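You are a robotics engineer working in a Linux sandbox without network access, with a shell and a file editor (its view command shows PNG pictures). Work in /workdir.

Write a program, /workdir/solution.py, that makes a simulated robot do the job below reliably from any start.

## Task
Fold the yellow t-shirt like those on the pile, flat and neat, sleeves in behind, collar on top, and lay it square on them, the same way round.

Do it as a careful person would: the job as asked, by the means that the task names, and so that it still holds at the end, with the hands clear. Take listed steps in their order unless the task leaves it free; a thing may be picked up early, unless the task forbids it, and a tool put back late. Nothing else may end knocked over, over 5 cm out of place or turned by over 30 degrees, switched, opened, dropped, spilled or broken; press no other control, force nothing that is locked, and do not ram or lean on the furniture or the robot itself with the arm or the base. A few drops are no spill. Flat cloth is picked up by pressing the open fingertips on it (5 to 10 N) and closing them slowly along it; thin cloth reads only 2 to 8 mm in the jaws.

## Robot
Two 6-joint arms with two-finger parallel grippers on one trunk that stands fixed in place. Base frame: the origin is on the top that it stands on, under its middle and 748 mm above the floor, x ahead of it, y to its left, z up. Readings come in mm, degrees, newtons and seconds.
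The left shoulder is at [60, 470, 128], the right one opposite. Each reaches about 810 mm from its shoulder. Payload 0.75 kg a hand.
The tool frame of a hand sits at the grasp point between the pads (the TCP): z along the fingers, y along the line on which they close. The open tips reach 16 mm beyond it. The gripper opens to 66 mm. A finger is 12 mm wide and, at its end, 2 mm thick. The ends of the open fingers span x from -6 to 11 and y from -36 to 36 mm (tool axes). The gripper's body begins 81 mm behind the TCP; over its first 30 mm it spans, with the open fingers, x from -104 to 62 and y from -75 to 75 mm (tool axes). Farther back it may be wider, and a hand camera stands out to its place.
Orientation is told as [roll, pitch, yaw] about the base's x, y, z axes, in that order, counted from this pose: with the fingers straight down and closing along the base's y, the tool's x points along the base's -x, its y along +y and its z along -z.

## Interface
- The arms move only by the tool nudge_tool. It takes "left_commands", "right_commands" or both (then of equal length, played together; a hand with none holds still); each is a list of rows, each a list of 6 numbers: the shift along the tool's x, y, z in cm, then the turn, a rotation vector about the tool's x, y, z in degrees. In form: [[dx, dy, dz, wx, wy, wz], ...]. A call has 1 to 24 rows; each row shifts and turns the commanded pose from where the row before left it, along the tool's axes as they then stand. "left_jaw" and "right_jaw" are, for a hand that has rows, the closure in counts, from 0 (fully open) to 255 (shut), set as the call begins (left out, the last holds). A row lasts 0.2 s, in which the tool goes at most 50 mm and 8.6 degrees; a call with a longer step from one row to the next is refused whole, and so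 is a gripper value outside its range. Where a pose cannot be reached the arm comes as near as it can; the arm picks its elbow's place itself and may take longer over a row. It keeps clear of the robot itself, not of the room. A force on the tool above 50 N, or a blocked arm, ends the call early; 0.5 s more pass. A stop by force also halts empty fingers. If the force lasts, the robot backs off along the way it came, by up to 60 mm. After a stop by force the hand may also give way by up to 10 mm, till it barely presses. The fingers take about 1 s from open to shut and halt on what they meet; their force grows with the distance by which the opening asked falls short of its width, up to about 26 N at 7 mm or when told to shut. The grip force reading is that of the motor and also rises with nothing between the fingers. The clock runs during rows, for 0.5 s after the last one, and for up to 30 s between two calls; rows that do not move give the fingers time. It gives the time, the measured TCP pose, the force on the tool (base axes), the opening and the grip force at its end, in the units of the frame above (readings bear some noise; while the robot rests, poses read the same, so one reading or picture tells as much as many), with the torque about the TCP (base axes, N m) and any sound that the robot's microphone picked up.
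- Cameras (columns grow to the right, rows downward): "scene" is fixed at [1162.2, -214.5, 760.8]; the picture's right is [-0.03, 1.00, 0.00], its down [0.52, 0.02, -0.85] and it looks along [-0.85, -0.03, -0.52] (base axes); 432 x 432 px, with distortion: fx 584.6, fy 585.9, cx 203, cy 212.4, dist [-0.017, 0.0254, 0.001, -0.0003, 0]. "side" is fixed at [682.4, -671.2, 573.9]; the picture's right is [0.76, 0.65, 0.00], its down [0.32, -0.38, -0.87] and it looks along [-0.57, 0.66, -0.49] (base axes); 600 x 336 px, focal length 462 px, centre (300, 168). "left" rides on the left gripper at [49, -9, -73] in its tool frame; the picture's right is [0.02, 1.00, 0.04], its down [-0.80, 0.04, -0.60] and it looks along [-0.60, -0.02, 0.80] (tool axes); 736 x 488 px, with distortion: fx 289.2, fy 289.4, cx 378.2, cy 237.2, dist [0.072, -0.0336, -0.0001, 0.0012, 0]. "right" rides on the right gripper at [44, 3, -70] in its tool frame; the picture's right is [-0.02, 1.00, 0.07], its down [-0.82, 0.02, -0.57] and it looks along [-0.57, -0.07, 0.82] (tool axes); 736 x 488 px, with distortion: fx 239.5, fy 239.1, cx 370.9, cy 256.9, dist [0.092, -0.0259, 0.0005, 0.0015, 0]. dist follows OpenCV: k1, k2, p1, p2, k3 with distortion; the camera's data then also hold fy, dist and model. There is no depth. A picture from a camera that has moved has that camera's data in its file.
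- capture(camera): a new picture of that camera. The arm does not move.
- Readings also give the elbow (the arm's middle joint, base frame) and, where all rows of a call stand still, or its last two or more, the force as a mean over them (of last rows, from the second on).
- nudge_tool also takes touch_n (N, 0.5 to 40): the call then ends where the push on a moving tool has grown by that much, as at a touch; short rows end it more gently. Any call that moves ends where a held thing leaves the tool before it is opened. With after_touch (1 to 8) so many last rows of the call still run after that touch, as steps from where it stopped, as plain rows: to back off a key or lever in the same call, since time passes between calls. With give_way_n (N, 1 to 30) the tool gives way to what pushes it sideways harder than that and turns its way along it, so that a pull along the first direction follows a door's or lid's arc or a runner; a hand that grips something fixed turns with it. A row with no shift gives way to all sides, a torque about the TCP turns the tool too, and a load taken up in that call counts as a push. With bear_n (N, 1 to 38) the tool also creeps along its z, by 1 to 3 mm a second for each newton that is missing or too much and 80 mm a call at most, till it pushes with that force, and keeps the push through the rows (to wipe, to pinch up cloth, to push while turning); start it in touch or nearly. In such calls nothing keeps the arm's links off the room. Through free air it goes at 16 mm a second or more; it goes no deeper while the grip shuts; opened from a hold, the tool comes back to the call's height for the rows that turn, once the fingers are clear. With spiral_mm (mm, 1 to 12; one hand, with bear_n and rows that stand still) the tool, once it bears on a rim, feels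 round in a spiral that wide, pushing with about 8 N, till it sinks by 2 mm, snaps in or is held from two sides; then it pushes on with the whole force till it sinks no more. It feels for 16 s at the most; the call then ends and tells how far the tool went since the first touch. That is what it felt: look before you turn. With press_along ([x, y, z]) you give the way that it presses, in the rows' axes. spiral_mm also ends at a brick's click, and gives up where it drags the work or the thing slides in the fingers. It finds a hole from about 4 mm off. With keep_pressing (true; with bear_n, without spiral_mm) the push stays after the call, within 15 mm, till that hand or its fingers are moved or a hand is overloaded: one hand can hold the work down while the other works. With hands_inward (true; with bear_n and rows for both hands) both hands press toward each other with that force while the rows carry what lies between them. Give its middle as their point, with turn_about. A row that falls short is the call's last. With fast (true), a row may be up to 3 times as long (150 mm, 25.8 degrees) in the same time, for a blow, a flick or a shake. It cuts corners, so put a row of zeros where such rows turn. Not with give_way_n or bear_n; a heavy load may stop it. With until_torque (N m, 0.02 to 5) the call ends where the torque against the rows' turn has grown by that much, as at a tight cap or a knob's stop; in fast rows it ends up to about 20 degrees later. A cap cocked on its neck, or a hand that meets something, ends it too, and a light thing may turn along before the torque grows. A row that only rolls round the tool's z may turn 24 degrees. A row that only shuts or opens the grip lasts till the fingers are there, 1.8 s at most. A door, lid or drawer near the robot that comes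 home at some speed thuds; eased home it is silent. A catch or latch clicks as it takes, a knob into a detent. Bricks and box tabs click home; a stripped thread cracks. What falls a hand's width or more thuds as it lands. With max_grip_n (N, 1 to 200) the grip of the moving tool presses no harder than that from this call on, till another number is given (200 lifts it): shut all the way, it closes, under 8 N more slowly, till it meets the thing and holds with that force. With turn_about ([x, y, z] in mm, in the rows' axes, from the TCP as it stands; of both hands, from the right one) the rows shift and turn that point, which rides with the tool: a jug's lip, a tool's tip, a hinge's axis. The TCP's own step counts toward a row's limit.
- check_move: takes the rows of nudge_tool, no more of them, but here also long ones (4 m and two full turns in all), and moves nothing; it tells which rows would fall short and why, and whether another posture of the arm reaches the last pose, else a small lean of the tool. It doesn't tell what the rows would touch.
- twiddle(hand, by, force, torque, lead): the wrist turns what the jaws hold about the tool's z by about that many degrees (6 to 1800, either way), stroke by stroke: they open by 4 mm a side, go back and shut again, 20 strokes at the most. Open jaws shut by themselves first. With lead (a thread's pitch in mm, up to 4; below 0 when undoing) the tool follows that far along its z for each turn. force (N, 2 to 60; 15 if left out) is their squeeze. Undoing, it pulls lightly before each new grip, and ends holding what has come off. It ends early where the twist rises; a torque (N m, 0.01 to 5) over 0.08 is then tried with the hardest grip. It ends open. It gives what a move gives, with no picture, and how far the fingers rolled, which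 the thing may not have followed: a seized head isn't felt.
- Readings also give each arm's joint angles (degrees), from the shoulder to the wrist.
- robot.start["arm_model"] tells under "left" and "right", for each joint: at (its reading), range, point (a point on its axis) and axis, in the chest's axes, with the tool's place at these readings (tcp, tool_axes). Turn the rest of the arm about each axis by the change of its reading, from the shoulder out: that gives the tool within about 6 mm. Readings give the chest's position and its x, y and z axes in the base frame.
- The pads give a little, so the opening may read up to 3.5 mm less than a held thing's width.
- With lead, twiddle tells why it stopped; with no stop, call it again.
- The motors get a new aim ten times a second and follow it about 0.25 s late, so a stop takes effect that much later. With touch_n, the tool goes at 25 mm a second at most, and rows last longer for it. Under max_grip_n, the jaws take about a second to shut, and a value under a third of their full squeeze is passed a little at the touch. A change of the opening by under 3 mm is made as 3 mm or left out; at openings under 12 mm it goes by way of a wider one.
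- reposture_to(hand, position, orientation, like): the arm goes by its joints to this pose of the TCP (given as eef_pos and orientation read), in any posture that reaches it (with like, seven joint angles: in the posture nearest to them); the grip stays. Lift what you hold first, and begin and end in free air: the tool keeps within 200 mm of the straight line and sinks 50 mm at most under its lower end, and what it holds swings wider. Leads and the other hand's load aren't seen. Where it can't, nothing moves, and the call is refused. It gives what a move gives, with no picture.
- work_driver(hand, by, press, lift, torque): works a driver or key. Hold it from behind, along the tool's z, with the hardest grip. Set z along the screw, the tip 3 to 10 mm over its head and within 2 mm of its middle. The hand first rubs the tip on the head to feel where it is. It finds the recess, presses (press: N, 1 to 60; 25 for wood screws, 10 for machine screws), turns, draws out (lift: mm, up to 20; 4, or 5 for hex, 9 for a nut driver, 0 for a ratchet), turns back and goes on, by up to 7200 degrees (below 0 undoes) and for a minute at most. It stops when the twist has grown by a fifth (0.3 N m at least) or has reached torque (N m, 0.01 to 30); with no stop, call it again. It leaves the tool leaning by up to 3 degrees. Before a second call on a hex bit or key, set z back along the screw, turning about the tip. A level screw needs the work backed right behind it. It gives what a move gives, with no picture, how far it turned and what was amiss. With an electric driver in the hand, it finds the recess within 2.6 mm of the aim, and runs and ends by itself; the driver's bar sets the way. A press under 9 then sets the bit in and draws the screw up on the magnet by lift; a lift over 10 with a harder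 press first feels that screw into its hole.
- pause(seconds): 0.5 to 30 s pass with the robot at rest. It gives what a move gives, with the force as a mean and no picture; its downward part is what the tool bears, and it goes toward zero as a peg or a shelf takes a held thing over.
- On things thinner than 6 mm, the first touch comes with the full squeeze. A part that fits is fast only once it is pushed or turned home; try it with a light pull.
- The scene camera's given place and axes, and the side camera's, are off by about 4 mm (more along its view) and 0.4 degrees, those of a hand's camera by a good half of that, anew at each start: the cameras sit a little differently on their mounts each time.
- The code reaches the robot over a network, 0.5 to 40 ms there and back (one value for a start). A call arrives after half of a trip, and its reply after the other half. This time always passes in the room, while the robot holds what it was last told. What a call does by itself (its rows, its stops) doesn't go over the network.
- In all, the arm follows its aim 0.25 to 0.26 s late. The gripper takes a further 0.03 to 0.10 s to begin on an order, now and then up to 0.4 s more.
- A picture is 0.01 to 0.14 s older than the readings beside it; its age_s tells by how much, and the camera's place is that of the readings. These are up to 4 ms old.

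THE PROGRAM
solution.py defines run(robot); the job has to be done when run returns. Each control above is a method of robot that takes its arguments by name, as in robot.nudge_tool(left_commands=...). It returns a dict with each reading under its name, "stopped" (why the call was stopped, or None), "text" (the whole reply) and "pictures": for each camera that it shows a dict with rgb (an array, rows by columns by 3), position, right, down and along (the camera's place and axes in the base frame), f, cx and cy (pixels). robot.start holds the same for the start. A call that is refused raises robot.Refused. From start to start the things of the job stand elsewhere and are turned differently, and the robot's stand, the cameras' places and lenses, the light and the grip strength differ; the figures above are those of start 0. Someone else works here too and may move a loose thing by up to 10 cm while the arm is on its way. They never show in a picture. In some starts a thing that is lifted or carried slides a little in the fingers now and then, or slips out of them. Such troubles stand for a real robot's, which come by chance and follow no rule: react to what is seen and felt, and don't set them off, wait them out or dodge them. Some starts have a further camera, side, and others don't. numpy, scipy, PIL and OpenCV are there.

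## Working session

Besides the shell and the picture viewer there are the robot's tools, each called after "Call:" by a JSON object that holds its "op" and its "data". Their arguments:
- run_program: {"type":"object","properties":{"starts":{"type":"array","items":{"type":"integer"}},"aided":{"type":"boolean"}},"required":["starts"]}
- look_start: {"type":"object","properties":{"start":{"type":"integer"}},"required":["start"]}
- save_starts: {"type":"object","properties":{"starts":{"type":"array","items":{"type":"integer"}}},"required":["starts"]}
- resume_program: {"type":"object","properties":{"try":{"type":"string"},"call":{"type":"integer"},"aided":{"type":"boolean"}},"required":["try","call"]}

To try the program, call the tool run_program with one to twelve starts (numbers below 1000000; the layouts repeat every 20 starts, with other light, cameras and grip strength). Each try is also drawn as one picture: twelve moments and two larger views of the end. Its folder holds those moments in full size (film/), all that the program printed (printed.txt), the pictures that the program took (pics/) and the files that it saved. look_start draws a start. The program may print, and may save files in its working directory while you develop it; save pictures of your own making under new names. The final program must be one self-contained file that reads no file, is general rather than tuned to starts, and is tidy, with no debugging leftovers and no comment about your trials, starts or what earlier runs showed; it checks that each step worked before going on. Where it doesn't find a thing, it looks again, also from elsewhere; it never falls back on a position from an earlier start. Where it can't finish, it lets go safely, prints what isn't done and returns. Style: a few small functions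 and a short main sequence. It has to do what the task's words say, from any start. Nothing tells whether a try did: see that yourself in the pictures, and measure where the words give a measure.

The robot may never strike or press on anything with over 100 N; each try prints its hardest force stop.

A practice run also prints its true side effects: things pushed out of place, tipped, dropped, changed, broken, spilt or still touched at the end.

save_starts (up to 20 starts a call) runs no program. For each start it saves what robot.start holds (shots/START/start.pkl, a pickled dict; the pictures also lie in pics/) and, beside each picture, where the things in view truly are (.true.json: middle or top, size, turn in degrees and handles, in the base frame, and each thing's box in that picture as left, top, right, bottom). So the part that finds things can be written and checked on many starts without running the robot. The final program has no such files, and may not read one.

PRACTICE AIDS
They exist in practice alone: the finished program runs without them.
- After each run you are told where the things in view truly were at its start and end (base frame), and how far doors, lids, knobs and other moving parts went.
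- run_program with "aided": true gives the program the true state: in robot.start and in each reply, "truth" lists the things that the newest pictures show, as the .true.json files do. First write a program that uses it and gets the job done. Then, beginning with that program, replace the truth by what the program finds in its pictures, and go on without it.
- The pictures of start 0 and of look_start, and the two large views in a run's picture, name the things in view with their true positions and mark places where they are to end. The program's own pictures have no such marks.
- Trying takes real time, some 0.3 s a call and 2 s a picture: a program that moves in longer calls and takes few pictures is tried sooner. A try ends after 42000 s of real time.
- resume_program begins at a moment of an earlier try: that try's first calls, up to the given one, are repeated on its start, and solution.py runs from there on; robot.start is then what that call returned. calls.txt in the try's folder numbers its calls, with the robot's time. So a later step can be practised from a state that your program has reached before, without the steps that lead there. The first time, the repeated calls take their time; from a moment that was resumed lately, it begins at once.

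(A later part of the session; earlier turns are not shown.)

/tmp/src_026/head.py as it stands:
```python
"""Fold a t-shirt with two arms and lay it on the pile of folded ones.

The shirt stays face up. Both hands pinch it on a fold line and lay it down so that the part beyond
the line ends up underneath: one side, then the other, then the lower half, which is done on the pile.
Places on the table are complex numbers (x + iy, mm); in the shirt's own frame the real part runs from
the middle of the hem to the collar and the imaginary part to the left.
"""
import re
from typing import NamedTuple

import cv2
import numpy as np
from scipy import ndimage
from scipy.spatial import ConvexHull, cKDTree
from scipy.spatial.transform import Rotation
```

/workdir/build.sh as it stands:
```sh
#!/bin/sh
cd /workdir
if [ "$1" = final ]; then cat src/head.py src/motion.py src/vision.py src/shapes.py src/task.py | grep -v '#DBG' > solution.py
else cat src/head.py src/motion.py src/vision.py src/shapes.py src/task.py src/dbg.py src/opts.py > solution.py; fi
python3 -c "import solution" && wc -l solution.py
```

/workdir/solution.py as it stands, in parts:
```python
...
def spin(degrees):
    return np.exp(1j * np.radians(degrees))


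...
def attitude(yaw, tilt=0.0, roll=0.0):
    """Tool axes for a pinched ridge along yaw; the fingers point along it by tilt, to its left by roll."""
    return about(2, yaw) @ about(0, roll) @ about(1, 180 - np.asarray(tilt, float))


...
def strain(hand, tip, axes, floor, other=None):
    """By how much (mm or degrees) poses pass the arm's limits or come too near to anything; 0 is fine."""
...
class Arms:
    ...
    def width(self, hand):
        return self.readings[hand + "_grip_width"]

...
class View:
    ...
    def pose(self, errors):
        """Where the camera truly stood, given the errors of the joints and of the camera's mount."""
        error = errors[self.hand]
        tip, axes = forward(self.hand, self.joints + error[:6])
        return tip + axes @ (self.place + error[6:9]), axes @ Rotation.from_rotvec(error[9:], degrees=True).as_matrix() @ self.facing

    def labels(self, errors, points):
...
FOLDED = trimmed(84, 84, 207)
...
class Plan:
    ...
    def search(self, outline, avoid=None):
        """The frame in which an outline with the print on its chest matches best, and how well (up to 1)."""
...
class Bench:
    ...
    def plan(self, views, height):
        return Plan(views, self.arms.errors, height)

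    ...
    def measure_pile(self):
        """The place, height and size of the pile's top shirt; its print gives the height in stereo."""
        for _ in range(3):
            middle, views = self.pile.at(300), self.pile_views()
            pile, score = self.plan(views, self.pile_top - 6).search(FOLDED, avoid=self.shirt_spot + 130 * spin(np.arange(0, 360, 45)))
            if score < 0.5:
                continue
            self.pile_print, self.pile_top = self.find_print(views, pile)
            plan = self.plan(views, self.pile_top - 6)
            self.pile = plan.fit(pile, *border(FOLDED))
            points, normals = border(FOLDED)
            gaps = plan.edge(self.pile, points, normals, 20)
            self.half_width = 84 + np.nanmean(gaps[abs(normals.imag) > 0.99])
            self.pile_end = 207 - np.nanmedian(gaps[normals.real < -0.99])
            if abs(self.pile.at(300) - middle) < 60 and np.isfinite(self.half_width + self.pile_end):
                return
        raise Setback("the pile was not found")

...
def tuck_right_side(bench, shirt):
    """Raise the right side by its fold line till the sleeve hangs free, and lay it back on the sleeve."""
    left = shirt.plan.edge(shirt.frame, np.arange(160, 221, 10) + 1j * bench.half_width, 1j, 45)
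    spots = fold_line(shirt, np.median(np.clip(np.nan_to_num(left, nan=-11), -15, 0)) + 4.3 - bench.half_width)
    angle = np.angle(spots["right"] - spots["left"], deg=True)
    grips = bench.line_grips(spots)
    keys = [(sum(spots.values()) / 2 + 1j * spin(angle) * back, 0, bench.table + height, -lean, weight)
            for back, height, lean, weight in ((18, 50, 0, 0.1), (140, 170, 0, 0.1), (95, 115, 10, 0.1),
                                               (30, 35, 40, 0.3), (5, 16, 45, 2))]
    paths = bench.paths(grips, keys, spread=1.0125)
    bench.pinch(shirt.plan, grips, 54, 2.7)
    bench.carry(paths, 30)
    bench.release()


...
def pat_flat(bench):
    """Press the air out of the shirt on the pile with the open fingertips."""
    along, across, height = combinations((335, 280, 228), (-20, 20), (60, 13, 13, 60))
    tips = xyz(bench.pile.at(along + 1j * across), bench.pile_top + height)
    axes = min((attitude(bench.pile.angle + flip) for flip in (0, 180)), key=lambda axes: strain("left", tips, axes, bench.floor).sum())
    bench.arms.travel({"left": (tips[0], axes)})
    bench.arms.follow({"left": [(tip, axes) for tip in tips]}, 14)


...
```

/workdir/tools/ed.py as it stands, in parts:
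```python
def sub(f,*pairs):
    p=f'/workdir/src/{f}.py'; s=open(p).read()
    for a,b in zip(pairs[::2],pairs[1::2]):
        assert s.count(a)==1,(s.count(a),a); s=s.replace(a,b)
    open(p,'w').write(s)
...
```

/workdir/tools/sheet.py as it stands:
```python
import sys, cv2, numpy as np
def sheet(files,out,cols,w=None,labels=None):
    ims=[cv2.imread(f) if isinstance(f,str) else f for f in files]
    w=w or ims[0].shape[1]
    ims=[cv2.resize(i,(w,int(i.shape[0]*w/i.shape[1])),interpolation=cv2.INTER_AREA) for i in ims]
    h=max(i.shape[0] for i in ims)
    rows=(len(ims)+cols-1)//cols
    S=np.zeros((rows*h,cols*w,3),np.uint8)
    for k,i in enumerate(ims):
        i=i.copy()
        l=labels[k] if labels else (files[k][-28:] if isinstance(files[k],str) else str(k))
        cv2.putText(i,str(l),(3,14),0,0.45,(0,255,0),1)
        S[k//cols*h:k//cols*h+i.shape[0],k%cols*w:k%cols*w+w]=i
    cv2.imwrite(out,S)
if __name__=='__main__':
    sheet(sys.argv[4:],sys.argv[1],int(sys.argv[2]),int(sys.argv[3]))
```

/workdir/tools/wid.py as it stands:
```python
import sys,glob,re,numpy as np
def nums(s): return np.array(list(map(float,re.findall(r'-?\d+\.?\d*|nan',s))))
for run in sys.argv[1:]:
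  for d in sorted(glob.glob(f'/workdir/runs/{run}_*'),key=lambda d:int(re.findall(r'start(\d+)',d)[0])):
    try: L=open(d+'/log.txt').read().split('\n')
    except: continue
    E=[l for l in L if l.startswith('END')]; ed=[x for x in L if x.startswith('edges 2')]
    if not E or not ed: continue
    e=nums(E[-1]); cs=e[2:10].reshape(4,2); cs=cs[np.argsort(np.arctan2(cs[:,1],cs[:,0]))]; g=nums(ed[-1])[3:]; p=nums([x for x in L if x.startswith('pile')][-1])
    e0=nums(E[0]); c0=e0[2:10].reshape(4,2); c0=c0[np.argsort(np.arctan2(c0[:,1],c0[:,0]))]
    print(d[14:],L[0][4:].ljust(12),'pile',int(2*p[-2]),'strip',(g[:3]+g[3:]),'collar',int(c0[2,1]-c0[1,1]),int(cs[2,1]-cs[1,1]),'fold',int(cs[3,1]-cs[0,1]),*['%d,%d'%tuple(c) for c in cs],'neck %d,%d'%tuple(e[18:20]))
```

```bash
cd /workdir && cat src/dbg.py src/opts.py && awk 'length>120{print FILENAME": "FNR": "length}' src/head.py src/motion.py src/vision.py src/shapes.py src/task.py | wc -l; awk 'length>130{print FILENAME": "FNR": "length}' src/head.py src/motion.py src/vision.py src/shapes.py src/task.py; cat tools/rep.py; cat tools/ed.py; ls; ls runs 2>/dev/null | tail -3
```

```text
import time, pickle
T0=time.time(); NPLAN=[0]
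np.set_printoptions(linewidth=250,suppress=True,precision=1,legacy='1.25')
def short(x):
    if isinstance(x,(complex,np.complexfloating)): return f'({x.real:.0f},{x.imag:.0f})'
    if isinstance(x,(float,np.floating)): return f'{x:.2f}' if abs(x)<2 else f'{x:.1f}'
    if isinstance(x,dict): return '{'+' '.join(f'{k}:{short(v)}' for k,v in x.items())+'}'
    if isinstance(x,(tuple,list)): return '['+' '.join(map(short,x))+']'
    return str(x)
def dbg(*a):
    with open('log.txt','a') as f: print(*map(short,a),file=f)
def log_move(a, poses):
    l=a.readings; out=[f"[{time.time()-T0:.0f}] t{l['clock']}"]
    for h in poses:
        p,R=a.reading(h)
        out+=[h[0],a.aim(h)[0].round().astype(int),'e',(p-a.sent[h][0]).round().astype(int),round(np.degrees(Rotation.from_matrix(R@a.sent[h][1].T).magnitude())),'Fz',str(l[h+'_force'][2]),'w',str(l[h+'_grip_width']),'|']
    dbg(*out,l['stopped'] or '',*[x for x in l['text'].split('\n') if 'short' in x or 'reach' in x or 'sound' in x or 'slid' in x])
def dbg_view(v,p): v.rgb=p['rgb']; return v
def dbg_warp(views,errors,P):
    acc=np.zeros(P.shape); n=np.zeros(P.shape[:2]+(1,))
    for v in views:
        eye,ax=v.pose(errors); uv=np.nan_to_num(v.pixels((P-eye)@ax),nan=-9).astype(np.float32)
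        w=((cv2.remap(v.label,uv,None,0)!=0)+1e-4)[...,None]*np.where(n>.5,1e-6,1); acc+=w*cv2.remap(np.ascontiguousarray(v.rgb),uv,None,2); n+=w
    im=(acc/n)[...,::-1]; return np.clip(im*(215/np.percentile(im[...,2],92)),0,255).astype(np.uint8).copy()
def dbg_plan(name,plan,frame,outline,*info):
    dbg(name,frame,*info); views,errors,h=plan.dbg
    L=np.arange(440,-50,-1.)[:,None]+1j*np.arange(270,-270,-1.); im=dbg_warp(views,errors,xyz(frame.at(L),h))
    cv2.polylines(im,[np.int32(np.c_[270-outline.imag,440-outline.real])],True,(0,0,255)); NPLAN[0]+=1
    cv2.imwrite(f'plan{NPLAN[0]:02d}_{name}.png',im)
def dbg_edges(plan,frame,stage):
    P=np.dot([1,1j],combinations(np.arange(222,340,2),np.arange(-68,69,2))); c=np.average(P,weights=(plan.cloth(frame.at(P))<0)+1e-9); A=np.array([25,190,345])
    dbg('edges',stage,c,*([82+plan.edge(frame,A+82j*s,1j*s,45) for s in (1,-1)][:stage]))
def dbg_snap(bench):
    r=bench.robot.capture(camera='scene')
    if 'side' in bench.robot.start['pictures']: bench.robot.capture(camera='side')
    for t in r.get('truth',[]):
        if t['name'].startswith('yellow'): dbg('   T',{k:t[k] for k in('own_corners','neck','top_z')})
def dbg_truth(bench):
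    p=bench.pile
    T=bench.robot.capture(camera='left').get('truth',[]) if 'truth' in bench.robot.start else []
    P=sorted([t for t in T if t['name'].startswith('folded')],key=lambda t:-t['centre'][2]); F=Frame(complex(*P[0]['centre'][:2]),P[0]['yaw']+90) if P else Frame(p.at(303),p.angle)
    for t in T:
        if t['name'].startswith('yellow'): dbg('END',{k:[F.local(complex(*c[:2])) for c in np.reshape(t[k],(-1,3))] for k in('centre','corners','own_corners','neck')},round(t['top_z']-bench.table-62),t['lies_open'],'pile',F.local(p.at(303)),round(t['centre'][2]-P[0]['centre'][2]-10) if P else 0)
def dbg_end(bench):
    p=bench.pile; z=bench.pile_top+22
    views=bench.look('left',p.at(300),z,[(0,0,380)])
    L=np.arange(440,165,-.5)[:,None]+1j*np.arange(135,-135,-.5); im=dbg_warp(views,bench.arms.errors,xyz(p.at(L),z))
    cv2.polylines(im,[np.int32(2*np.c_[135-FOLDED.imag,440-FOLDED.real])],True,(0,0,255),2); cv2.imwrite('end_top.png',im)
    for k,(h,off) in enumerate((('left',-280j),('right',-80+300j))):
        v=bench.look(h,p.at(300),z,[(off*spin(p.angle),0,340)])[0]; eye,ax=v.pose(bench.arms.errors)
        d=xyz(p.at(300),z-15)-eye; r=np.cross(d,[0,0,1]); r/=np.linalg.norm(r); u=np.cross(d,r); u/=np.linalg.norm(u)
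        g=np.arange(-150,150,.6); cv2.imwrite(f'end_side{k}.png',dbg_warp([v],bench.arms.errors,eye+d+g[None,:,None]*r+g[50:-50,None,None]*u))
def dbg_start(bench):
    o=OPTS.get(round(float(np.dot(bench.robot.start['pictures']['scene']['position'],[1,7,31])),1),{})
    V.update(BASE); V.update(o); dbg('VAR',' '.join(f'{k}{v}' for k,v in o.items() if np.isscalar(v)))
V={}
BASE={}
OPTS={}
30
src/motion.py: 140: 168
src/vision.py: 49: 133
src/task.py: 107: 135
src/task.py: 117: 131
src/task.py: 426: 136
import sys,glob,os,re,cv2,numpy as np; sys.path.insert(0,'/workdir/tools')
from sheet import sheet
run=sys.argv[1]; mode=sys.argv[2]; sel=sys.argv[3:]
D=[d for d in sorted(glob.glob(f'/workdir/runs/{run}_*'),key=lambda d:int(re.findall(r'start(\d+)',d)[0])) if os.path.exists(d+'/log.txt') and (not sel or d.split('start')[1] in sel)]
ims=[];L=[]; blank=np.zeros((490,540,3),np.uint8)
if mode=='plans':
    cols=[]
    for d in D:
        lines=[l for l in open(d+'/log.txt') if re.match('shirt|pile|close|SETB',l)]; k=0; fs=[]
        for l,nx in zip(lines,lines[1:]+['']):
            if l[:4] in('shir','pile'): k+=1
            if l.startswith('shirt') and not nx.startswith('shirt'): fs.append(f'{d}/plan{k:02d}_shirt.png')
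        cols.append(fs[1:])
    for d,c in zip(D,cols):
        for k,f in enumerate(c): ims.append(cv2.imread(f)); L.append(d.split('start')[1]+'.'+str(k+1))
    sheet(ims,'/workdir/view/a.png',min(8,len(ims)),200 if len(ims)>8 else 300 if len(ims)<6 else 220,L)
if mode=='end':
    for d in D:
        if not os.path.exists(d+'/end_top.png'): continue
        var=open(d+'/log.txt').readline()[4:].strip(); t=cv2.resize(cv2.imread(d+'/end_top.png'),(250,254),interpolation=cv2.INTER_AREA)
        s=np.vstack([cv2.resize(cv2.imread(f'{d}/end_side{k}.png') if os.path.exists(f'{d}/end_side{k}.png') else blank,(160,127),interpolation=cv2.INTER_AREA) for k in (0,1)])
        ims.append(np.hstack([t,s])); L.append(d.split('start')[1]+' '+var)
    sheet(ims,'/workdir/view/b.png',min(4,len(ims)),410,L)
if mode=='log':
    for d in D:
        print('==',d[14:]); os.system(f"grep -vE '^(\\[|   T|calib)|leans' {d}/log.txt | cut -c1-110")
def sub(f,*pairs):
    p=f'/workdir/src/{f}.py'; s=open(p).read()
    for a,b in zip(pairs[::2],pairs[1::2]):
        assert s.count(a)==1,(s.count(a),a); s=s.replace(a,b)
    open(p,'w').write(s)
def block(f,start,end,new):
    p=f'/workdir/src/{f}.py'; s=open(p).read(); assert s.count(start)==1,start; i=s.index(start); j=s.index(end,i+1) if end else len(s)
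    open(p,'w').write(s[:i]+new+s[j:])
build.sh
lib0.py
log.txt
pics
runs
shots
solution.py
src
src_old
start0
tools
view
026_start388
026_start392
026_start396
```

```bash
cd /workdir && python3 - <<'E'
exec(open('tools/ed.py').read())
sub('vision','''        return tip + axes @ (self.place + error[6:9]), axes @ Rotation.from_rotvec(error[9:], degrees=True).as_matrix() @ self.facing
''','''        mount = Rotation.from_rotvec(error[9:], degrees=True).as_matrix()
        return tip + axes @ (self.place + error[6:9]), axes @ mount @ self.facing
''')
sub('task','''            pile, score = self.plan(views, self.pile_top - 6).search(FOLDED, avoid=self.shirt_spot + 130 * spin(np.arange(0, 360, 45)))
''','''            pile, score = self.plan(views, self.pile_top - 6).search(FOLDED, avoid=shirt)
''','''its print gives the height in stereo."""
''','''its print gives the height in stereo."""
        shirt = self.shirt_spot + 130 * spin(np.arange(0, 360, 45))
''','''    axes = min((attitude(bench.pile.angle + flip) for flip in (0, 180)), key=lambda axes: strain("left", tips, axes, bench.floor).sum())
''','''    axes = min(attitude(bench.pile.angle + np.array([0, 180])), key=lambda way: strain("left", tips, way, bench.floor).sum())
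''','''    """Raise the right side by its fold line till the sleeve hangs free, and lay it back on the sleeve."""
''','''    """Raise the right side by its fold line till the sleeve hangs free, and lay it back on the sleeve.

    Where the left fold fell too far in, the line is set farther out, so that the strip gets the pile's width.
    """
''')
E
./build.sh && grep -n "#DBG" solution.py | cut -c1-170
```

```text
1038 solution.py
156:    dbg(hand, 'leans', [tuple(int(x) for x in l) for l in leans[::3][::-1]], 'strain', strain(hand, tips, attitude(yaws + twist, tilt, roll), floor).max().round()) #D
227:        log_move(self, poses) #DBG
274:        dbg('travel', [round(o[0]) for o in options]) if options[0][0] > 8 else 0 #DBG
423:        self.dbg = views, errors, height #DBG
537:        return dbg_view(View(hand, picture, *self.arms.reading(hand)), picture) #DBG
559:            dbg('coarse', shirt, shirt_score, pile, pile_score) #DBG
573:            dbg('calib', errors, height, misfit) #DBG
606:            dbg_plan('pile', plan, self.pile, FOLDED, self.pile.at(303), score, self.pile_top, self.half_width, self.pile_end) #DBG
623:            dbg_edges(plan, frame, stage) #DBG
624:            dbg_plan('shirt', plan, frame, self.outline(stage), stage, seen, np.round([100 * f[1] for f in found])) #DBG
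656:        dbg('cost', self.best_grip("left", spots["left"], ridge, turn, (balls, radii + 10))[0]) #DBG
668:        dbg('close look', np.mean(agreement < 0), grips) #DBG
720:        dbg_snap(self) #DBG
759:    dbg('line', [shirt.frame.local(spot) for spot in spots.values()]) #DBG
771:    dbg('missing', len(missing), len(crease)) #DBG
778:    dbg('flap', foot, np.angle(way, deg=True), local.real.max()) #DBG
793:        dbg(hand, strain(hand, tips, axes[best], bench.floor, other).ravel()) #DBG
799:    dbg_snap(bench) #DBG
816:    dbg('place', frames.at(MIDDLE)[cost.argmin()], frames.angle[cost.argmin()], cost.min()) #DBG
865:    dbg('strip', left, right, neck, frame.angle - shirt.frame.angle) #DBG
881:    dbg('landing', tilt[best], lean[best], end[best], outward[best]) #DBG
945:            dbg('SETBACK', setback) #DBG
954:    dbg('print', bench.pile.local(spot) - bench.pile.local(bench.pile_print), height - bench.pile_top, np.nanmax(gaps)) #DBG
955:    dbg_truth(bench); dbg_end(bench) #DBG
964:    dbg_start(bench) #DBG
969:        bench.look("left", bench.pile.at(300), bench.pile_top, [(0, 0, 400)]); dbg_truth(bench) #DBG
```

Call:
{"op": "run_program", "data": {"starts": [408,415,416,412,419,401,406,400,403,404,410,418], "aided": true}}

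```text
start 408: the program ran to its end; ended at 319 s after 143 calls; force stops 0; side effects: none; picture: runs/027_start408/film.png
truly, at the start (base frame, mm): yellow t-shirt middle [348.0, -135.0, -5.0], its own corners (two of the hem, then the upper outer ends) [[98.0, -148.0, -6.0], [291.0, -372.0, -6.0], [576.0, -232.0, -6.0], [280.0, -76.0, 6.0]], the middle of its top edge [480.0, -8.0, -6.0], 94% lying open; folded yellow t-shirt middle [154.0, 187.0, 43.0], turned 118.0 degrees; folded yellow t-shirt middle [156.0, 183.0, 22.0], turned 119.0 degrees; folded yellow t-shirt middle [159.0, 192.0, 2.0], turned 117.0 degrees
truly, at the end (base frame, mm): yellow t-shirt middle [157.0, 198.0, 67.0], its own corners (two of the hem, then the upper outer ends) [[96.0, 98.0, 65.0], [81.0, 179.0, 63.0], [114.0, 164.0, 67.0], [112.0, 217.0, 64.0]], the middle of its top edge [65.0, 163.0, 55.0], 27% lying open; folded yellow t-shirt middle [154.0, 187.0, 43.0], turned 118.0 degrees; folded yellow t-shirt middle [156.0, 183.0, 22.0], turned 119.0 degrees; folded yellow t-shirt middle [159.0, 192.0, 2.0], turned 117.0 degrees

start 415: the program ran to its end; ended at 295 s after 131 calls; force stops 0; side effects: none; picture: runs/027_start415/film.png
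truly, at the start (base frame, mm): yellow t-shirt middle [334.0, -137.0, -6.0], its own corners (two of the hem, then the upper outer ends) [[92.0, -151.0, -8.0], [278.0, -386.0, -7.0], [356.0, -171.0, 6.0], [285.0, 101.0, -7.0]], the middle of its top edge [487.0, -34.0, -8.0], 92% lying open; folded yellow t-shirt middle [140.0, 198.0, 41.0], turned 131.0 degrees; folded yellow t-shirt middle [145.0, 192.0, 21.0], turned 133.0 degrees; folded yellow t-shirt middle [143.0, 201.0, 1.0], turned 130.0 degrees
truly, at the end (base frame, mm): yellow t-shirt middle [150.0, 211.0, 64.0], its own corners (two of the hem, then the upper outer ends) [[110.0, 103.0, 59.0], [63.0, 194.0, 59.0], [98.0, 184.0, 64.0], [111.0, 198.0, 64.0]], the middle of its top edge [78.0, 146.0, 54.0], 30% lying open; folded yellow t-shirt middle [140.0, 198.0, 41.0], turned 132.0 degrees; folded yellow t-shirt middle [145.0, 192.0, 21.0], turned 133.0 degrees; folded yellow t-shirt middle [143.0, 201.0, 1.0], turned 130.0 degrees

start 416: the program ran to its end; ended at 281 s after 122 calls; force stops 0; side effects: none; picture: runs/027_start416/film.png
truly, at the start (base frame, mm): yellow t-shirt middle [295.0, -188.0, -3.0], its own corners (two of the hem, then the upper outer ends) [[77.0, -56.0, -3.0], [104.0, -356.0, -2.0], [416.0, -409.0, -2.0], [375.0, 50.0, -2.0]], the middle of its top edge [474.0, -172.0, -3.0], 100% lying open; folded yellow t-shirt middle [182.0, 197.0, 46.0], turned 120.0 degrees; folded yellow t-shirt middle [185.0, 192.0, 25.0], turned 121.0 degrees; folded yellow t-shirt middle [187.0, 198.0, 5.0], turned 119.0 degrees
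truly, at the end (base frame, mm): yellow t-shirt middle [187.0, 205.0, 67.0], its own corners (two of the hem, then the upper outer ends) [[143.0, 116.0, 60.0], [107.0, 232.0, 63.0], [143.0, 165.0, 67.0], [145.0, 182.0, 62.0]], the middle of its top edge [99.0, 160.0, 58.0], 30% lying open; folded yellow t-shirt middle [182.0, 197.0, 46.0], turned 120.0 degrees; folded yellow t-shirt middle [185.0, 192.0, 25.0], turned 121.0 degrees; folded yellow t-shirt middle [187.0, 198.0, 5.0], turned 119.0 degrees

start 412: the program ran to its end; ended at 288 s after 127 calls; force stops 0; side effects: none; picture: runs/027_start412/film.png
truly, at the start (base frame, mm): yellow t-shirt middle [408.0, -163.0, -6.0], its own corners (two of the hem, then the upper outer ends) [[188.0, -36.0, -8.0], [222.0, -335.0, -7.0], [525.0, -357.0, -3.0], [484.0, 76.0, -7.0]], the middle of its top edge [587.0, -145.0, -8.0], 100% lying open; folded yellow t-shirt middle [376.0, 230.0, 41.0], turned 102.0 degrees; folded yellow t-shirt middle [376.0, 222.0, 21.0], turned 103.0 degrees; folded yellow t-shirt middle [380.0, 229.0, 1.0], turned 101.0 degrees
truly, at the end (base frame, mm): yellow t-shirt middle [384.0, 228.0, 64.0], its own corners (two of the hem, then the upper outer ends) [[313.0, 174.0, 59.0], [288.0, 253.0, 59.0], [352.0, 197.0, 67.0], [342.0, 232.0, 56.0]], the middle of its top edge [292.0, 200.0, 55.0], 28% lying open; folded yellow t-shirt middle [376.0, 230.0, 41.0], turned 102.0 degrees; folded yellow t-shirt middle [376.0, 222.0, 21.0], turned 103.0 degrees; folded yellow t-shirt middle [380.0, 229.0, 1.0], turned 101.0 degrees

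start 419: the program ran to its end; ended at 111 s after 44 calls; force stops 0; side effects: none; picture: runs/027_start419/film.png
truly, at the start (base frame, mm): yellow t-shirt middle [439.0, -103.0, 2.0], its own corners (two of the hem, then the upper outer ends) [[241.0, 56.0, 1.0], [232.0, -245.0, 1.0], [520.0, -334.0, 3.0], [552.0, 122.0, 2.0]], the middle of its top edge [617.0, -113.0, 1.0], 100% lying open; folded yellow t-shirt middle [427.0, 272.0, 50.0], turned 81.0 degrees; folded yellow t-shirt middle [425.0, 267.0, 30.0], turned 82.0 degrees; folded yellow t-shirt middle [432.0, 273.0, 9.0], turned 80.0 degrees
truly, at the end (base frame, mm): yellow t-shirt middle [439.0, -103.0, 2.0], its own corners (two of the hem, then the upper outer ends) [[241.0, 56.0, 1.0], [232.0, -245.0, 1.0], [520.0, -334.0, 3.0], [552.0, 122.0, 2.0]], the middle of its top edge [617.0, -113.0, 1.0], 100% lying open; price stand middle [197.0, 441.0, 55.0], turned 92.0 degrees; folded yellow t-shirt middle [427.0, 272.0, 50.0], turned 81.0 degrees; folded yellow t-shirt middle [425.0, 267.0, 30.0], turned 82.0 degrees; folded yellow t-shirt middle [432.0, 273.0, 9.0], turned 80.0 degrees
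Not done: the shirt and the pile were not both found

start 401: the program ran to its end; ended at 314 s after 137 calls; force stops 0; side effects: none; picture: runs/027_start401/film.png
truly, at the start (base frame, mm): yellow t-shirt middle [352.0, -143.0, -6.0], its own corners (two of the hem, then the upper outer ends) [[99.0, -159.0, -7.0], [292.0, -390.0, -6.0], [578.0, -255.0, -5.0], [282.0, 98.0, -5.0]], the middle of its top edge [491.0, -27.0, -7.0], 100% lying open; folded yellow t-shirt middle [168.0, 196.0, 42.0], turned 132.0 degrees; folded yellow t-shirt middle [171.0, 190.0, 22.0], turned 133.0 degrees; folded yellow t-shirt middle [170.0, 200.0, 1.0], turned 131.0 degrees
truly, at the end (base frame, mm): yellow t-shirt middle [171.0, 210.0, 64.0], its own corners (two of the hem, then the upper outer ends) [[131.0, 129.0, 63.0], [80.0, 211.0, 66.0], [137.0, 151.0, 68.0], [118.0, 208.0, 57.0]], the middle of its top edge [104.0, 141.0, 57.0], 28% lying open; folded yellow t-shirt middle [168.0, 196.0, 42.0], turned 132.0 degrees; folded yellow t-shirt middle [171.0, 190.0, 22.0], turned 133.0 degrees; folded yellow t-shirt middle [170.0, 200.0, 1.0], turned 131.0 degrees

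start 406: the program ran to its end; ended at 298 s after 130 calls; force stops 0; side effects: none; picture: runs/027_start406/film.png
truly, at the start (base frame, mm): yellow t-shirt middle [303.0, -195.0, -1.0], its own corners (two of the hem, then the upper outer ends) [[90.0, -56.0, -1.0], [106.0, -356.0, -1.0], [416.0, -420.0, 0.0], [391.0, 40.0, 0.0]], the middle of its top edge [483.0, -185.0, -1.0], 100% lying open; folded yellow t-shirt middle [245.0, 168.0, 48.0], turned 73.0 degrees; folded yellow t-shirt middle [246.0, 164.0, 27.0], turned 74.0 degrees; folded yellow t-shirt middle [253.0, 168.0, 7.0], turned 71.0 degrees
truly, at the end (base frame, mm): yellow t-shirt middle [255.0, 165.0, 73.0], its own corners (two of the hem, then the upper outer ends) [[178.0, 168.0, 69.0], [204.0, 207.0, 63.0], [215.0, 193.0, 70.0], [211.0, 189.0, 66.0]], the middle of its top edge [175.0, 189.0, 59.0], 26% lying open; folded yellow t-shirt middle [245.0, 168.0, 48.0], turned 73.0 degrees; folded yellow t-shirt middle [246.0, 164.0, 27.0], turned 74.0 degrees; folded yellow t-shirt middle [253.0, 168.0, 7.0], turned 71.0 degrees

start 400: the program ran to its end; ended at 305 s after 136 calls; force stops 0; side effects: none; picture: runs/027_start400/film.png
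truly, at the start (base frame, mm): yellow t-shirt middle [254.0, -188.0, -5.0], its own corners (two of the hem, then the upper outer ends) [[56.0, -33.0, -7.0], [45.0, -334.0, -6.0], [375.0, -382.0, -7.0], [368.0, 31.0, -6.0]], the middle of its top edge [427.0, -204.0, -4.0], 99% lying open; folded yellow t-shirt middle [339.0, 184.0, 42.0], turned 88.0 degrees; folded yellow t-shirt middle [338.0, 179.0, 22.0], turned 89.0 degrees; folded yellow t-shirt middle [343.0, 185.0, 1.0], turned 86.0 degrees
truly, at the end (base frame, mm): yellow t-shirt middle [340.0, 189.0, 65.0], its own corners (two of the hem, then the upper outer ends) [[262.0, 158.0, 63.0], [277.0, 210.0, 67.0], [276.0, 159.0, 68.0], [294.0, 216.0, 69.0]], the middle of its top edge [244.0, 192.0, 54.0], 27% lying open; folded yellow t-shirt middle [340.0, 184.0, 42.0], turned 88.0 degrees; folded yellow t-shirt middle [338.0, 179.0, 22.0], turned 89.0 degrees; folded yellow t-shirt middle [343.0, 185.0, 1.0], turned 86.0 degrees

start 403: the program ran to its end; ended at 304 s after 137 calls; force stops 0; side effects: none; picture: runs/027_start403/film.png
truly, at the start (base frame, mm): yellow t-shirt middle [398.0, -200.0, -2.0], its own corners (two of the hem, then the upper outer ends) [[205.0, -37.0, -3.0], [185.0, -337.0, -3.0], [486.0, -435.0, -2.0], [508.0, 21.0, 7.0]], the middle of its top edge [575.0, -209.0, -3.0], 100% lying open; folded yellow t-shirt middle [408.0, 197.0, 46.0], turned 96.0 degrees; folded yellow t-shirt middle [408.0, 188.0, 26.0], turned 97.0 degrees; folded yellow t-shirt middle [412.0, 195.0, 5.0], turned 95.0 degrees; price stand middle [94.0, 330.0, 51.0], turned 21.0 degrees
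truly, at the end (base frame, mm): yellow t-shirt middle [413.0, 197.0, 72.0], its own corners (two of the hem, then the upper outer ends) [[371.0, 120.0, 61.0], [325.0, 208.0, 64.0], [374.0, 156.0, 74.0], [360.0, 198.0, 68.0]], the middle of its top edge [318.0, 197.0, 61.0], 27% lying open; folded yellow t-shirt middle [408.0, 197.0, 46.0], turned 96.0 degrees; folded yellow t-shirt middle [408.0, 188.0, 26.0], turned 97.0 degrees; price stand middle [94.0, 330.0, 51.0], turned 21.0 degrees; folded yellow t-shirt middle [412.0, 195.0, 5.0], turned 95.0 degrees

start 404: the program ran to its end; ended at 310 s after 136 calls; force stops 0; side effects: none; picture: runs/027_start404/film.png
truly, at the start (base frame, mm): yellow t-shirt middle [292.0, -186.0, -2.0], its own corners (two of the hem, then the upper outer ends) [[78.0, -48.0, -3.0], [96.0, -348.0, -2.0], [406.0, -410.0, -1.0], [379.0, 50.0, -1.0]], the middle of its top edge [472.0, -175.0, -3.0], 100% lying open; folded yellow t-shirt middle [223.0, 193.0, 46.0], turned 80.0 degrees; folded yellow t-shirt middle [223.0, 188.0, 26.0], turned 82.0 degrees; folded yellow t-shirt middle [230.0, 193.0, 6.0], turned 79.0 degrees
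truly, at the end (base frame, mm): yellow t-shirt middle [232.0, 190.0, 71.0], its own corners (two of the hem, then the upper outer ends) [[138.0, 184.0, 62.0], [166.0, 227.0, 64.0], [167.0, 201.0, 75.0], [185.0, 215.0, 72.0]], the middle of its top edge [139.0, 198.0, 61.0], 28% lying open; folded yellow t-shirt middle [223.0, 193.0, 46.0], turned 80.0 degrees; folded yellow t-shirt middle [223.0, 188.0, 26.0], turned 82.0 degrees; folded yellow t-shirt middle [230.0, 193.0, 6.0], turned 79.0 degrees

start 410: the program ran to its end; ended at 312 s after 142 calls; force stops 0; side effects: none; picture: runs/027_start410/film.png
truly, at the start (base frame, mm): yellow t-shirt middle [246.0, -187.0, -5.0], its own corners (two of the hem, then the upper outer ends) [[123.0, -175.0, 16.0], [41.0, -335.0, -5.0], [348.0, -411.0, -7.0], [339.0, 48.0, -6.0]], the middle of its top edge [424.0, -180.0, -7.0], 97% lying open; folded yellow t-shirt middle [263.0, 188.0, 42.0], turned 58.0 degrees; folded yellow t-shirt middle [265.0, 183.0, 22.0], turned 59.0 degrees; folded yellow t-shirt middle [273.0, 183.0, 1.0], turned 56.0 degrees
truly, at the end (base frame, mm): yellow t-shirt middle [268.0, 189.0, 66.0], its own corners (two of the hem, then the upper outer ends) [[164.0, 192.0, 60.0], [226.0, 263.0, 62.0], [219.0, 235.0, 62.0], [241.0, 219.0, 57.0]], the middle of its top edge [177.0, 228.0, 54.0], 30% lying open; folded yellow t-shirt middle [261.0, 191.0, 42.0], turned 58.0 degrees; folded yellow t-shirt middle [265.0, 183.0, 22.0], turned 59.0 degrees; folded yellow t-shirt middle [273.0, 183.0, 1.0], turned 56.0 degrees

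start 418: the program ran to its end; ended at 332 s after 149 calls; force stops 0; side effects: none; picture: runs/027_start418/film.png
truly, at the start (base frame, mm): yellow t-shirt middle [342.0, -121.0, -7.0], its own corners (two of the hem, then the upper outer ends) [[90.0, -127.0, -8.0], [281.0, -360.0, -8.0], [567.0, -223.0, -8.0], [298.0, -45.0, 7.0]], the middle of its top edge [474.0, 2.0, -8.0], 96% lying open; folded yellow t-shirt middle [162.0, 217.0, 41.0], turned 132.0 degrees; folded yellow t-shirt middle [166.0, 212.0, 21.0], turned 133.0 degrees; folded yellow t-shirt middle [165.0, 221.0, 0.0], turned 131.0 degrees
truly, at the end (base frame, mm): yellow t-shirt middle [171.0, 233.0, 64.0], its own corners (two of the hem, then the upper outer ends) [[130.0, 163.0, 56.0], [104.0, 205.0, 57.0], [128.0, 202.0, 66.0], [137.0, 204.0, 56.0]], the middle of its top edge [89.0, 174.0, 53.0], 29% lying open; folded yellow t-shirt middle [165.0, 220.0, 41.0], turned 133.0 degrees; folded yellow t-shirt middle [166.0, 212.0, 21.0], turned 133.0 degrees; folded yellow t-shirt middle [164.0, 221.0, 0.0], turned 131.0 degrees
```

```bash
cd /workdir && python3 tools/rep.py 027 end; python3 tools/rep.py 027 log 419; python3 tools/wid.py 027; python3 tools/skew.py 027; grep -h coarse runs/02[4-7]*/log.txt | awk '{print $4,$7}' | sort -n | tr '\n' ';'; ls runs/027_start419 runs/027_start419/pics
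```

```text
VAR 
coarse [(-193,-803) 76.0] 0.05 [(368,131) -96.0] 0.59
coarse [(-166,-887) 84.0] 0.01 [(209,-537) 68.3] 0.55
coarse [(257,-798) 148.0] -0.02 [(376,127) -97.3] 0.57
coarse [(-284,728) -44.0] -0.03 [(409,119) -102.5] 0.55
== 027_start419
027_start400              pile 160 strip [152. 146. 160.] collar 167 169 fold 138 -85,-76 96,-85 76,84 -87,62 neck 96,-5
027_start401              pile 164 strip [151. 151. 163.] collar 178 178 fold 153 -106,-76 73,-95 78,83 -94,77 neck 84,-2
027_start403              pile 164 strip [168. 158. 168.] collar 175 184 fold 159 -82,-82 88,-91 75,93 -85,77 neck 90,-9
027_start404              pile 163 strip [149. 151. 161.] collar 171 174 fold 156 -91,-79 86,-72 67,102 -94,77 neck 84,10
027_start406              pile 162 strip [154. 154. 158.] collar 167 174 fold 148 -80,-79 94,-71 63,103 -97,69 neck 73,0
027_start408              pile 162 strip [149. 150. 150.] collar 177 181 fold 154 -87,-85 79,-97 83,84 -88,69 neck 90,-21
027_start410              pile 163 strip [145. 151. 167.] collar 173 182 fold 151 -89,-76 94,-78 70,104 -95,75 neck 91,13
027_start412              pile 162 strip [162. 160. 176.] collar 172 173 fold 156 -84,-79 83,-80 70,93 -90,77 neck 88,12
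027_start415              pile 165 strip [170. 170. 179.] collar 187 188 fold 163 -104,-76 60,-96 73,92 -90,87 neck 81,-3
027_start416              pile 166 strip [155. 160. 175.] collar 190 197 fold 159 -96,-77 66,-107 80,90 -86,82 neck 90,-9
027_start418              pile 166 strip [165. 162. 172.] collar 188 190 fold 159 -104,-77 70,-104 85,86 -84,82 neck 87,-18
0 027_400 lean   15 gap  82 | hang neck  -13 hem   -3 dz  -7 du  -1 | pinch dalong  -1 du   7 | end neck  96,  -5 hem    2 (264,-8) [75.5 73.5 80.5] [76.5 72.5 79.5]
1 027_401 lean  -22 gap  83 | hang neck   13 hem  -15 dz   3 du  -0 | pinch dalong  -2 du   5 | end neck  84,  -2 hem  -22 (260,4) [76.5 75.5 81.5] [74.5 75.5 81.5]
3 027_403 lean  -30 gap  96 | hang neck  -28 hem   11 dz  -7 du  -6 | pinch dalong -10 du   5 | end neck  90,  -9 hem   26 (262,-4) [86.5 78.5 84.5] [81.5 79.5 83.5]
4 027_404 lean   45 gap  83 | hang neck   -0 hem   -6 dz   0 du   1 | pinch dalong  -6 du   3 | end neck  84,  10 hem    0 (259,-3) [75.5 77.5 80.5] [73.5 73.5 80.5]
6 027_406 lean   45 gap  84 | hang neck   -9 hem   -8 dz  -5 du  -1 | pinch dalong  -7 du   6 | end neck  73,   0 hem   -2 (262,-7) [76.5 77.5 79.5] [77.5 76.5 78.5]
8 027_408 lean    8 gap  82 | hang neck  -37 hem    5 dz  -5 du  -1 | pinch dalong  -8 du   4 | end neck  90, -21 hem   12 (262,-4) [79.5 75.5 76.5] [69.5 74.5 73.5]
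10 027_410 lean   45 gap  83 | hang neck  -38 hem  -13 dz -20 du  -0 | pinch dalong  -7 du   3 | end neck  91,  13 hem    4 (264,-6) [71.5 75.5 84.5] [73.5 75.5 82.5]
12 027_412 lean  -38 gap  98 | hang neck    1 hem   -7 dz  -4 du  -1 | pinch dalong  -4 du   3 | end neck  88,  12 hem    0 (264,-1) [80.5 79.5 87.5] [81.5 80.5 88.5]
15 027_415 lean  -15 gap 107 | hang neck  -21 hem   -8 dz -13 du  -1 | pinch dalong  -6 du   3 | end neck  81,  -3 hem    1 (261,-1) [86.5 84.5 87.5] [83.5 85.5 91.5]
16 027_416 lean   -8 gap  98 | hang neck   -7 hem  -10 dz  -3 du  -2 | pinch dalong  -3 du   3 | end neck  90,  -9 hem   -8 (261,-1) [78.5 79.5 87.5] [76.5 80.5 87.5]
18 027_418 lean  -30 gap  93 | hang neck  -14 hem   -4 dz   2 du  -2 | pinch dalong -11 du   3 | end neck  87, -18 hem   -6 (260,-3) [82.5 81.5 86.5] [82.5 80.5 85.5]
-0.03 0.55;-0.02 0.57;0.01 0.55;0.05 0.59;0.57 0.72;0.62 0.55;0.65 0.69;0.65 0.73;0.67 0.55;0.69 0.57;0.69 0.60;0.69 0.78;0.70 0.61;0.70 0.67;0.70 0.74;0.71 0.57;0.71 0.71;0.72 0.64;0.72 0.69;0.73 0.60;0.73 0.65;0.75 0.77;0.76 0.69;0.78 0.66;0.78 0.70;0.78 0.72;0.79 0.70;0.79 0.70;0.79 0.72;0.80 0.66;0.80 0.68;0.80 0.69;0.80 0.71;0.80 0.72;0.81 0.70;0.81 0.72;0.81 0.79;0.82 0.78;0.88 0.76;runs/027_start419:
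calls.txt
film
film.png
log.txt
pics
printed.txt
solution.py

runs/027_start419/pics:
000_left.json
000_left.png
000_right.json
000_right.png
000_scene.json
000_scene.png
000_side.json
000_side.png
003_left.json
003_left.png
007_left.json
007_left.png
011_right.json
011_right.png
015_right.json
015_right.png
019_left.json
019_left.png
023_left.json
023_left.png
026_right.json
026_right.png
030_right.json
030_right.png
033_left.json
033_left.png
037_left.json
037_left.png
040_right.json
040_right.png
044_right.json
044_right.png
047_left.json
047_left.png
051_left.json
051_left.png
054_right.json
054_right.png
058_right.json
058_right.png
```

View /workdir/view/b.png

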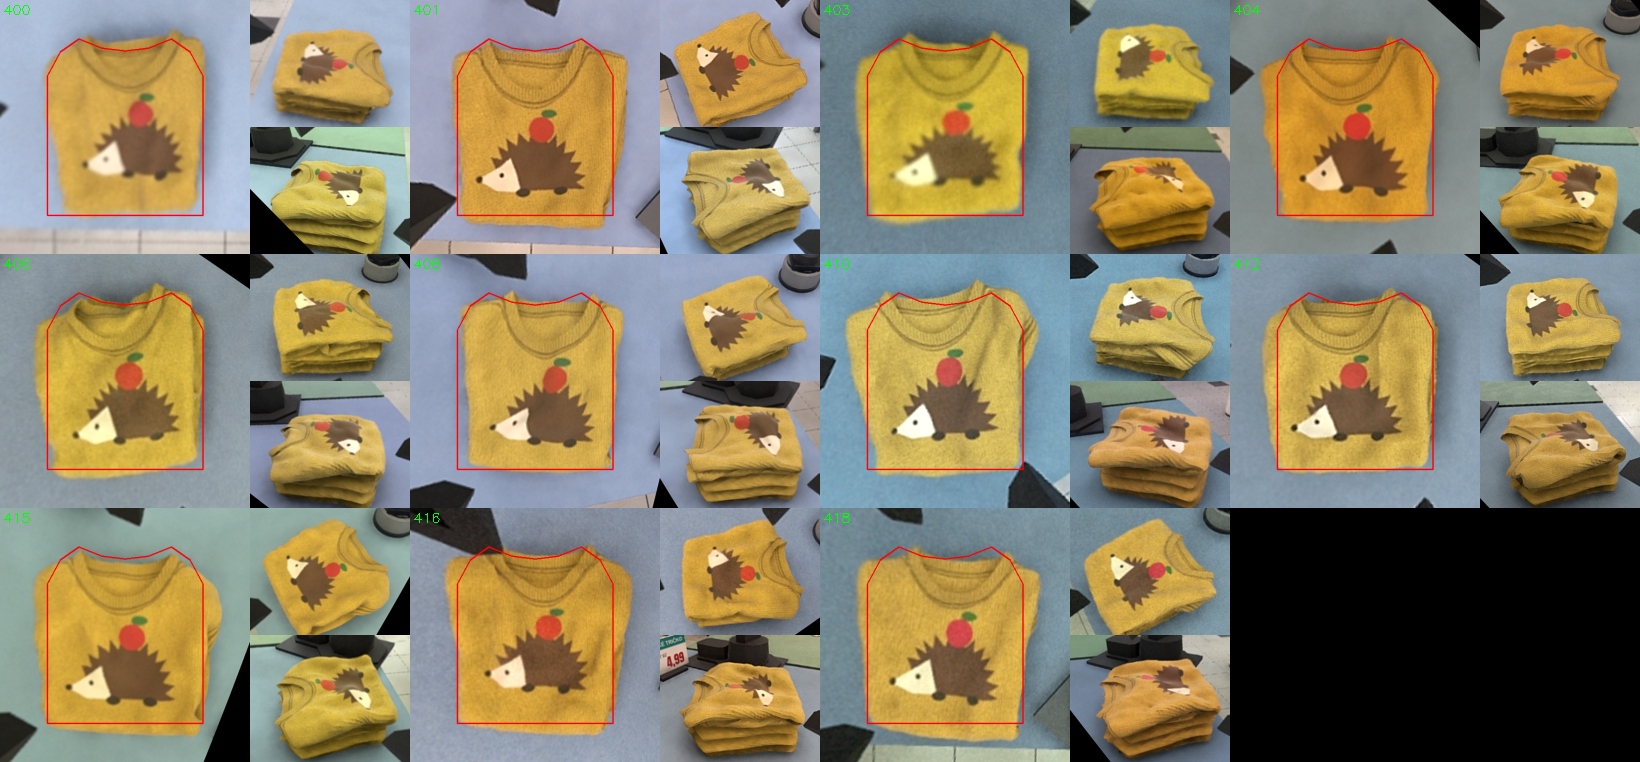

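```bash
cd /workdir && ls tools; cat tools/sheet.py; cat > /tmp/v419.py <<'E'
import sys,glob,cv2,json,numpy as np
sys.path.insert(0,'/workdir/tools'); sys.path.insert(0,'/workdir')
from sheet import sheet
fs=sorted(glob.glob('runs/027_start419/pics/*.png'))[:12]
sheet([cv2.resize(cv2.imread(f),(736,488)) for f in fs],'view/a.png',4,400,[f[-14:] for f in fs])
E
python3 /tmp/v419.py; cat runs/027_start419/pics/011_right.json
```

```text
allplans.py
cal2.py
calib.py
ed.py
edges.py
endtab.py
fake.py
geo.py
grips.py
hang.py
lib.py
local.py
opts.py
pats.py
pile_err.py
plag.py
rep.py
sheet.py
skew.py
t1.py
t2reg.py
tips.py
wid.py
widths.py
import sys, cv2, numpy as np
def sheet(files,out,cols,w=None,labels=None):
    ims=[cv2.imread(f) if isinstance(f,str) else f for f in files]
    w=w or ims[0].shape[1]
    ims=[cv2.resize(i,(w,int(i.shape[0]*w/i.shape[1])),interpolation=cv2.INTER_AREA) for i in ims]
    h=max(i.shape[0] for i in ims)
    rows=(len(ims)+cols-1)//cols
    S=np.zeros((rows*h,cols*w,3),np.uint8)
    for k,i in enumerate(ims):
        i=i.copy()
        l=labels[k] if labels else (files[k][-28:] if isinstance(files[k],str) else str(k))
        cv2.putText(i,str(l),(3,14),0,0.45,(0,255,0),1)
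        S[k//cols*h:k//cols*h+i.shape[0],k%cols*w:k%cols*w+w]=i
    cv2.imwrite(out,S)
if __name__=='__main__':
    sheet(sys.argv[4:],sys.argv[1],int(sys.argv[2]),int(sys.argv[3]))
{"position": [264.3, -279.8, 515.0], "right": [0.9051, 0.4103, 0.1116], "down": [0.3908, -0.9062, 0.1615], "along": [0.1675, -0.1026, -0.9805], "f": 248.4, "cx": 366.6, "cy": 243.2, "fy": 247.9, "dist": [0.1, -0.0317, -0.0006, -0.0003, 0], "model": "radial", "age_s": 0.022}
```

View /workdir/view/a.png

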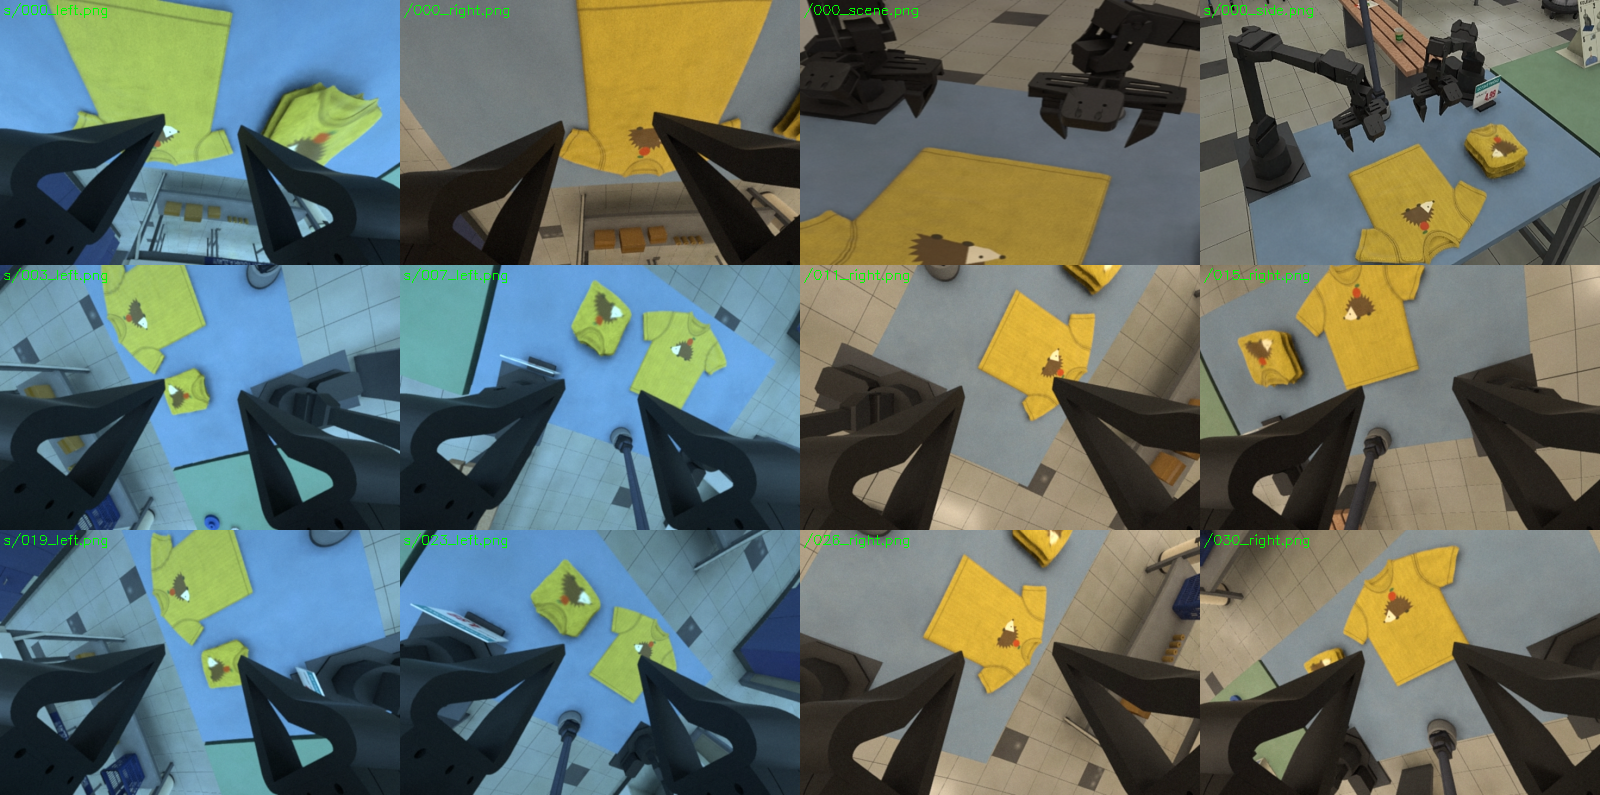

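```bash
cd /workdir && nproc && ls shots | wc -l && ls runs | wc -l && cat > tools/casts.py <<'E'
import sys,glob,cv2,json,re,numpy as np
from multiprocessing import Pool
def one(a):
    d,h=a
    fs=sorted(glob.glob(f'{d}/pics/*_{h}.png'))[:4]
    out=[]
    for f in fs:
        b,g,r=cv2.split(cv2.GaussianBlur(cv2.imread(f).astype(np.float32),(0,0),0.8)+6)
        y=np.log(g/b); rd=np.log(r/g); s=(y+0.5*rd)*(g>45)*(rd<y+0.1)
        m=s>0.75*np.percentile(s,99)
        out.append((np.median(y[m]),np.median(rd[m]),np.median(g[m]),m.mean()))
    return (d,h,*max(out,key=lambda o:o[0]+.5*o[1])) if out else None
D={}
for d in sorted(glob.glob('shots/*'))+sorted(glob.glob('runs/*')):
    D[re.findall(r'(\d+)',d.split('/')[1].split('start')[-1])[0]]=d
R=[r for r in Pool(4).map(one,[(d,h) for d in D.values() for h in('left','right')]) if r]
A=np.array([r[2:] for r in R]); print(len(A)); print(np.percentile(A,[0,1,5,25,50,75,95,99,100],axis=0).round(2))
for k in (0,1,2):
    o=np.argsort(A[:,k]); print([(R[i][0][-8:],R[i][1][0],*A[i,:3].round(2).tolist()) for i in [*o[:4],*o[-3:]]])
E
python3 tools/casts.py
```

```text
2
60
203
384
[[ 4.0000e-01 -1.8000e-01  7.3980e+01  3.0000e-02]
 [ 5.5000e-01  6.0000e-02  1.0541e+02  4.0000e-02]
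 [ 6.1000e-01  1.1000e-01  1.1357e+02  4.0000e-02]
 [ 7.3000e-01  1.7000e-01  1.2944e+02  7.0000e-02]
 [ 8.7000e-01  2.2000e-01  1.4308e+02  1.0000e-01]
 [ 1.0400e+00  2.6000e-01  1.5867e+02  1.5000e-01]
 [ 1.2600e+00  3.3000e-01  1.8108e+02  2.5000e-01]
 [ 1.5100e+00  3.8000e-01  2.0006e+02  2.8000e-01]
 [ 1.6800e+00  4.4000e-01  2.2269e+02  3.6000e-01]]
[('_start42', 'l', 0.4, 0.22, 129.03), ('_start99', 'r', 0.49, 0.17, 116.06), ('_start99', 'l', 0.53, 0.26, 128.1), ('shots/2', 'r', 0.54, 0.19, 126.57), ('_start41', 'l', 1.53, 0.26, 131.89), ('start116', 'r', 1.65, 0.28, 158.97), ('start101', 'l', 1.68, 0.26, 113.83)]
[('start419', 'l', 0.68, -0.18, 199.53), ('start376', 'l', 1.05, 0.02, 181.09), ('_start91', 'r', 0.84, 0.04, 141.75), ('start373', 'l', 0.86, 0.05, 176.92), ('start133', 'r', 0.71, 0.4, 129.07), ('start386', 'l', 0.98, 0.4, 135.55), ('start156', 'r', 0.75, 0.44, 144.55)]
[('shots/18', 'r', 0.77, 0.24, 73.98), ('_start14', 'l', 0.91, 0.28, 90.34), ('start165', 'r', 0.69, 0.26, 104.61), ('start281', 'l', 0.64, 0.15, 105.12), ('_start37', 'l', 0.93, 0.22, 203.32), ('start113', 'l', 0.75, 0.12, 220.82), ('start136', 'l', 1.0, 0.11, 222.69)]
```

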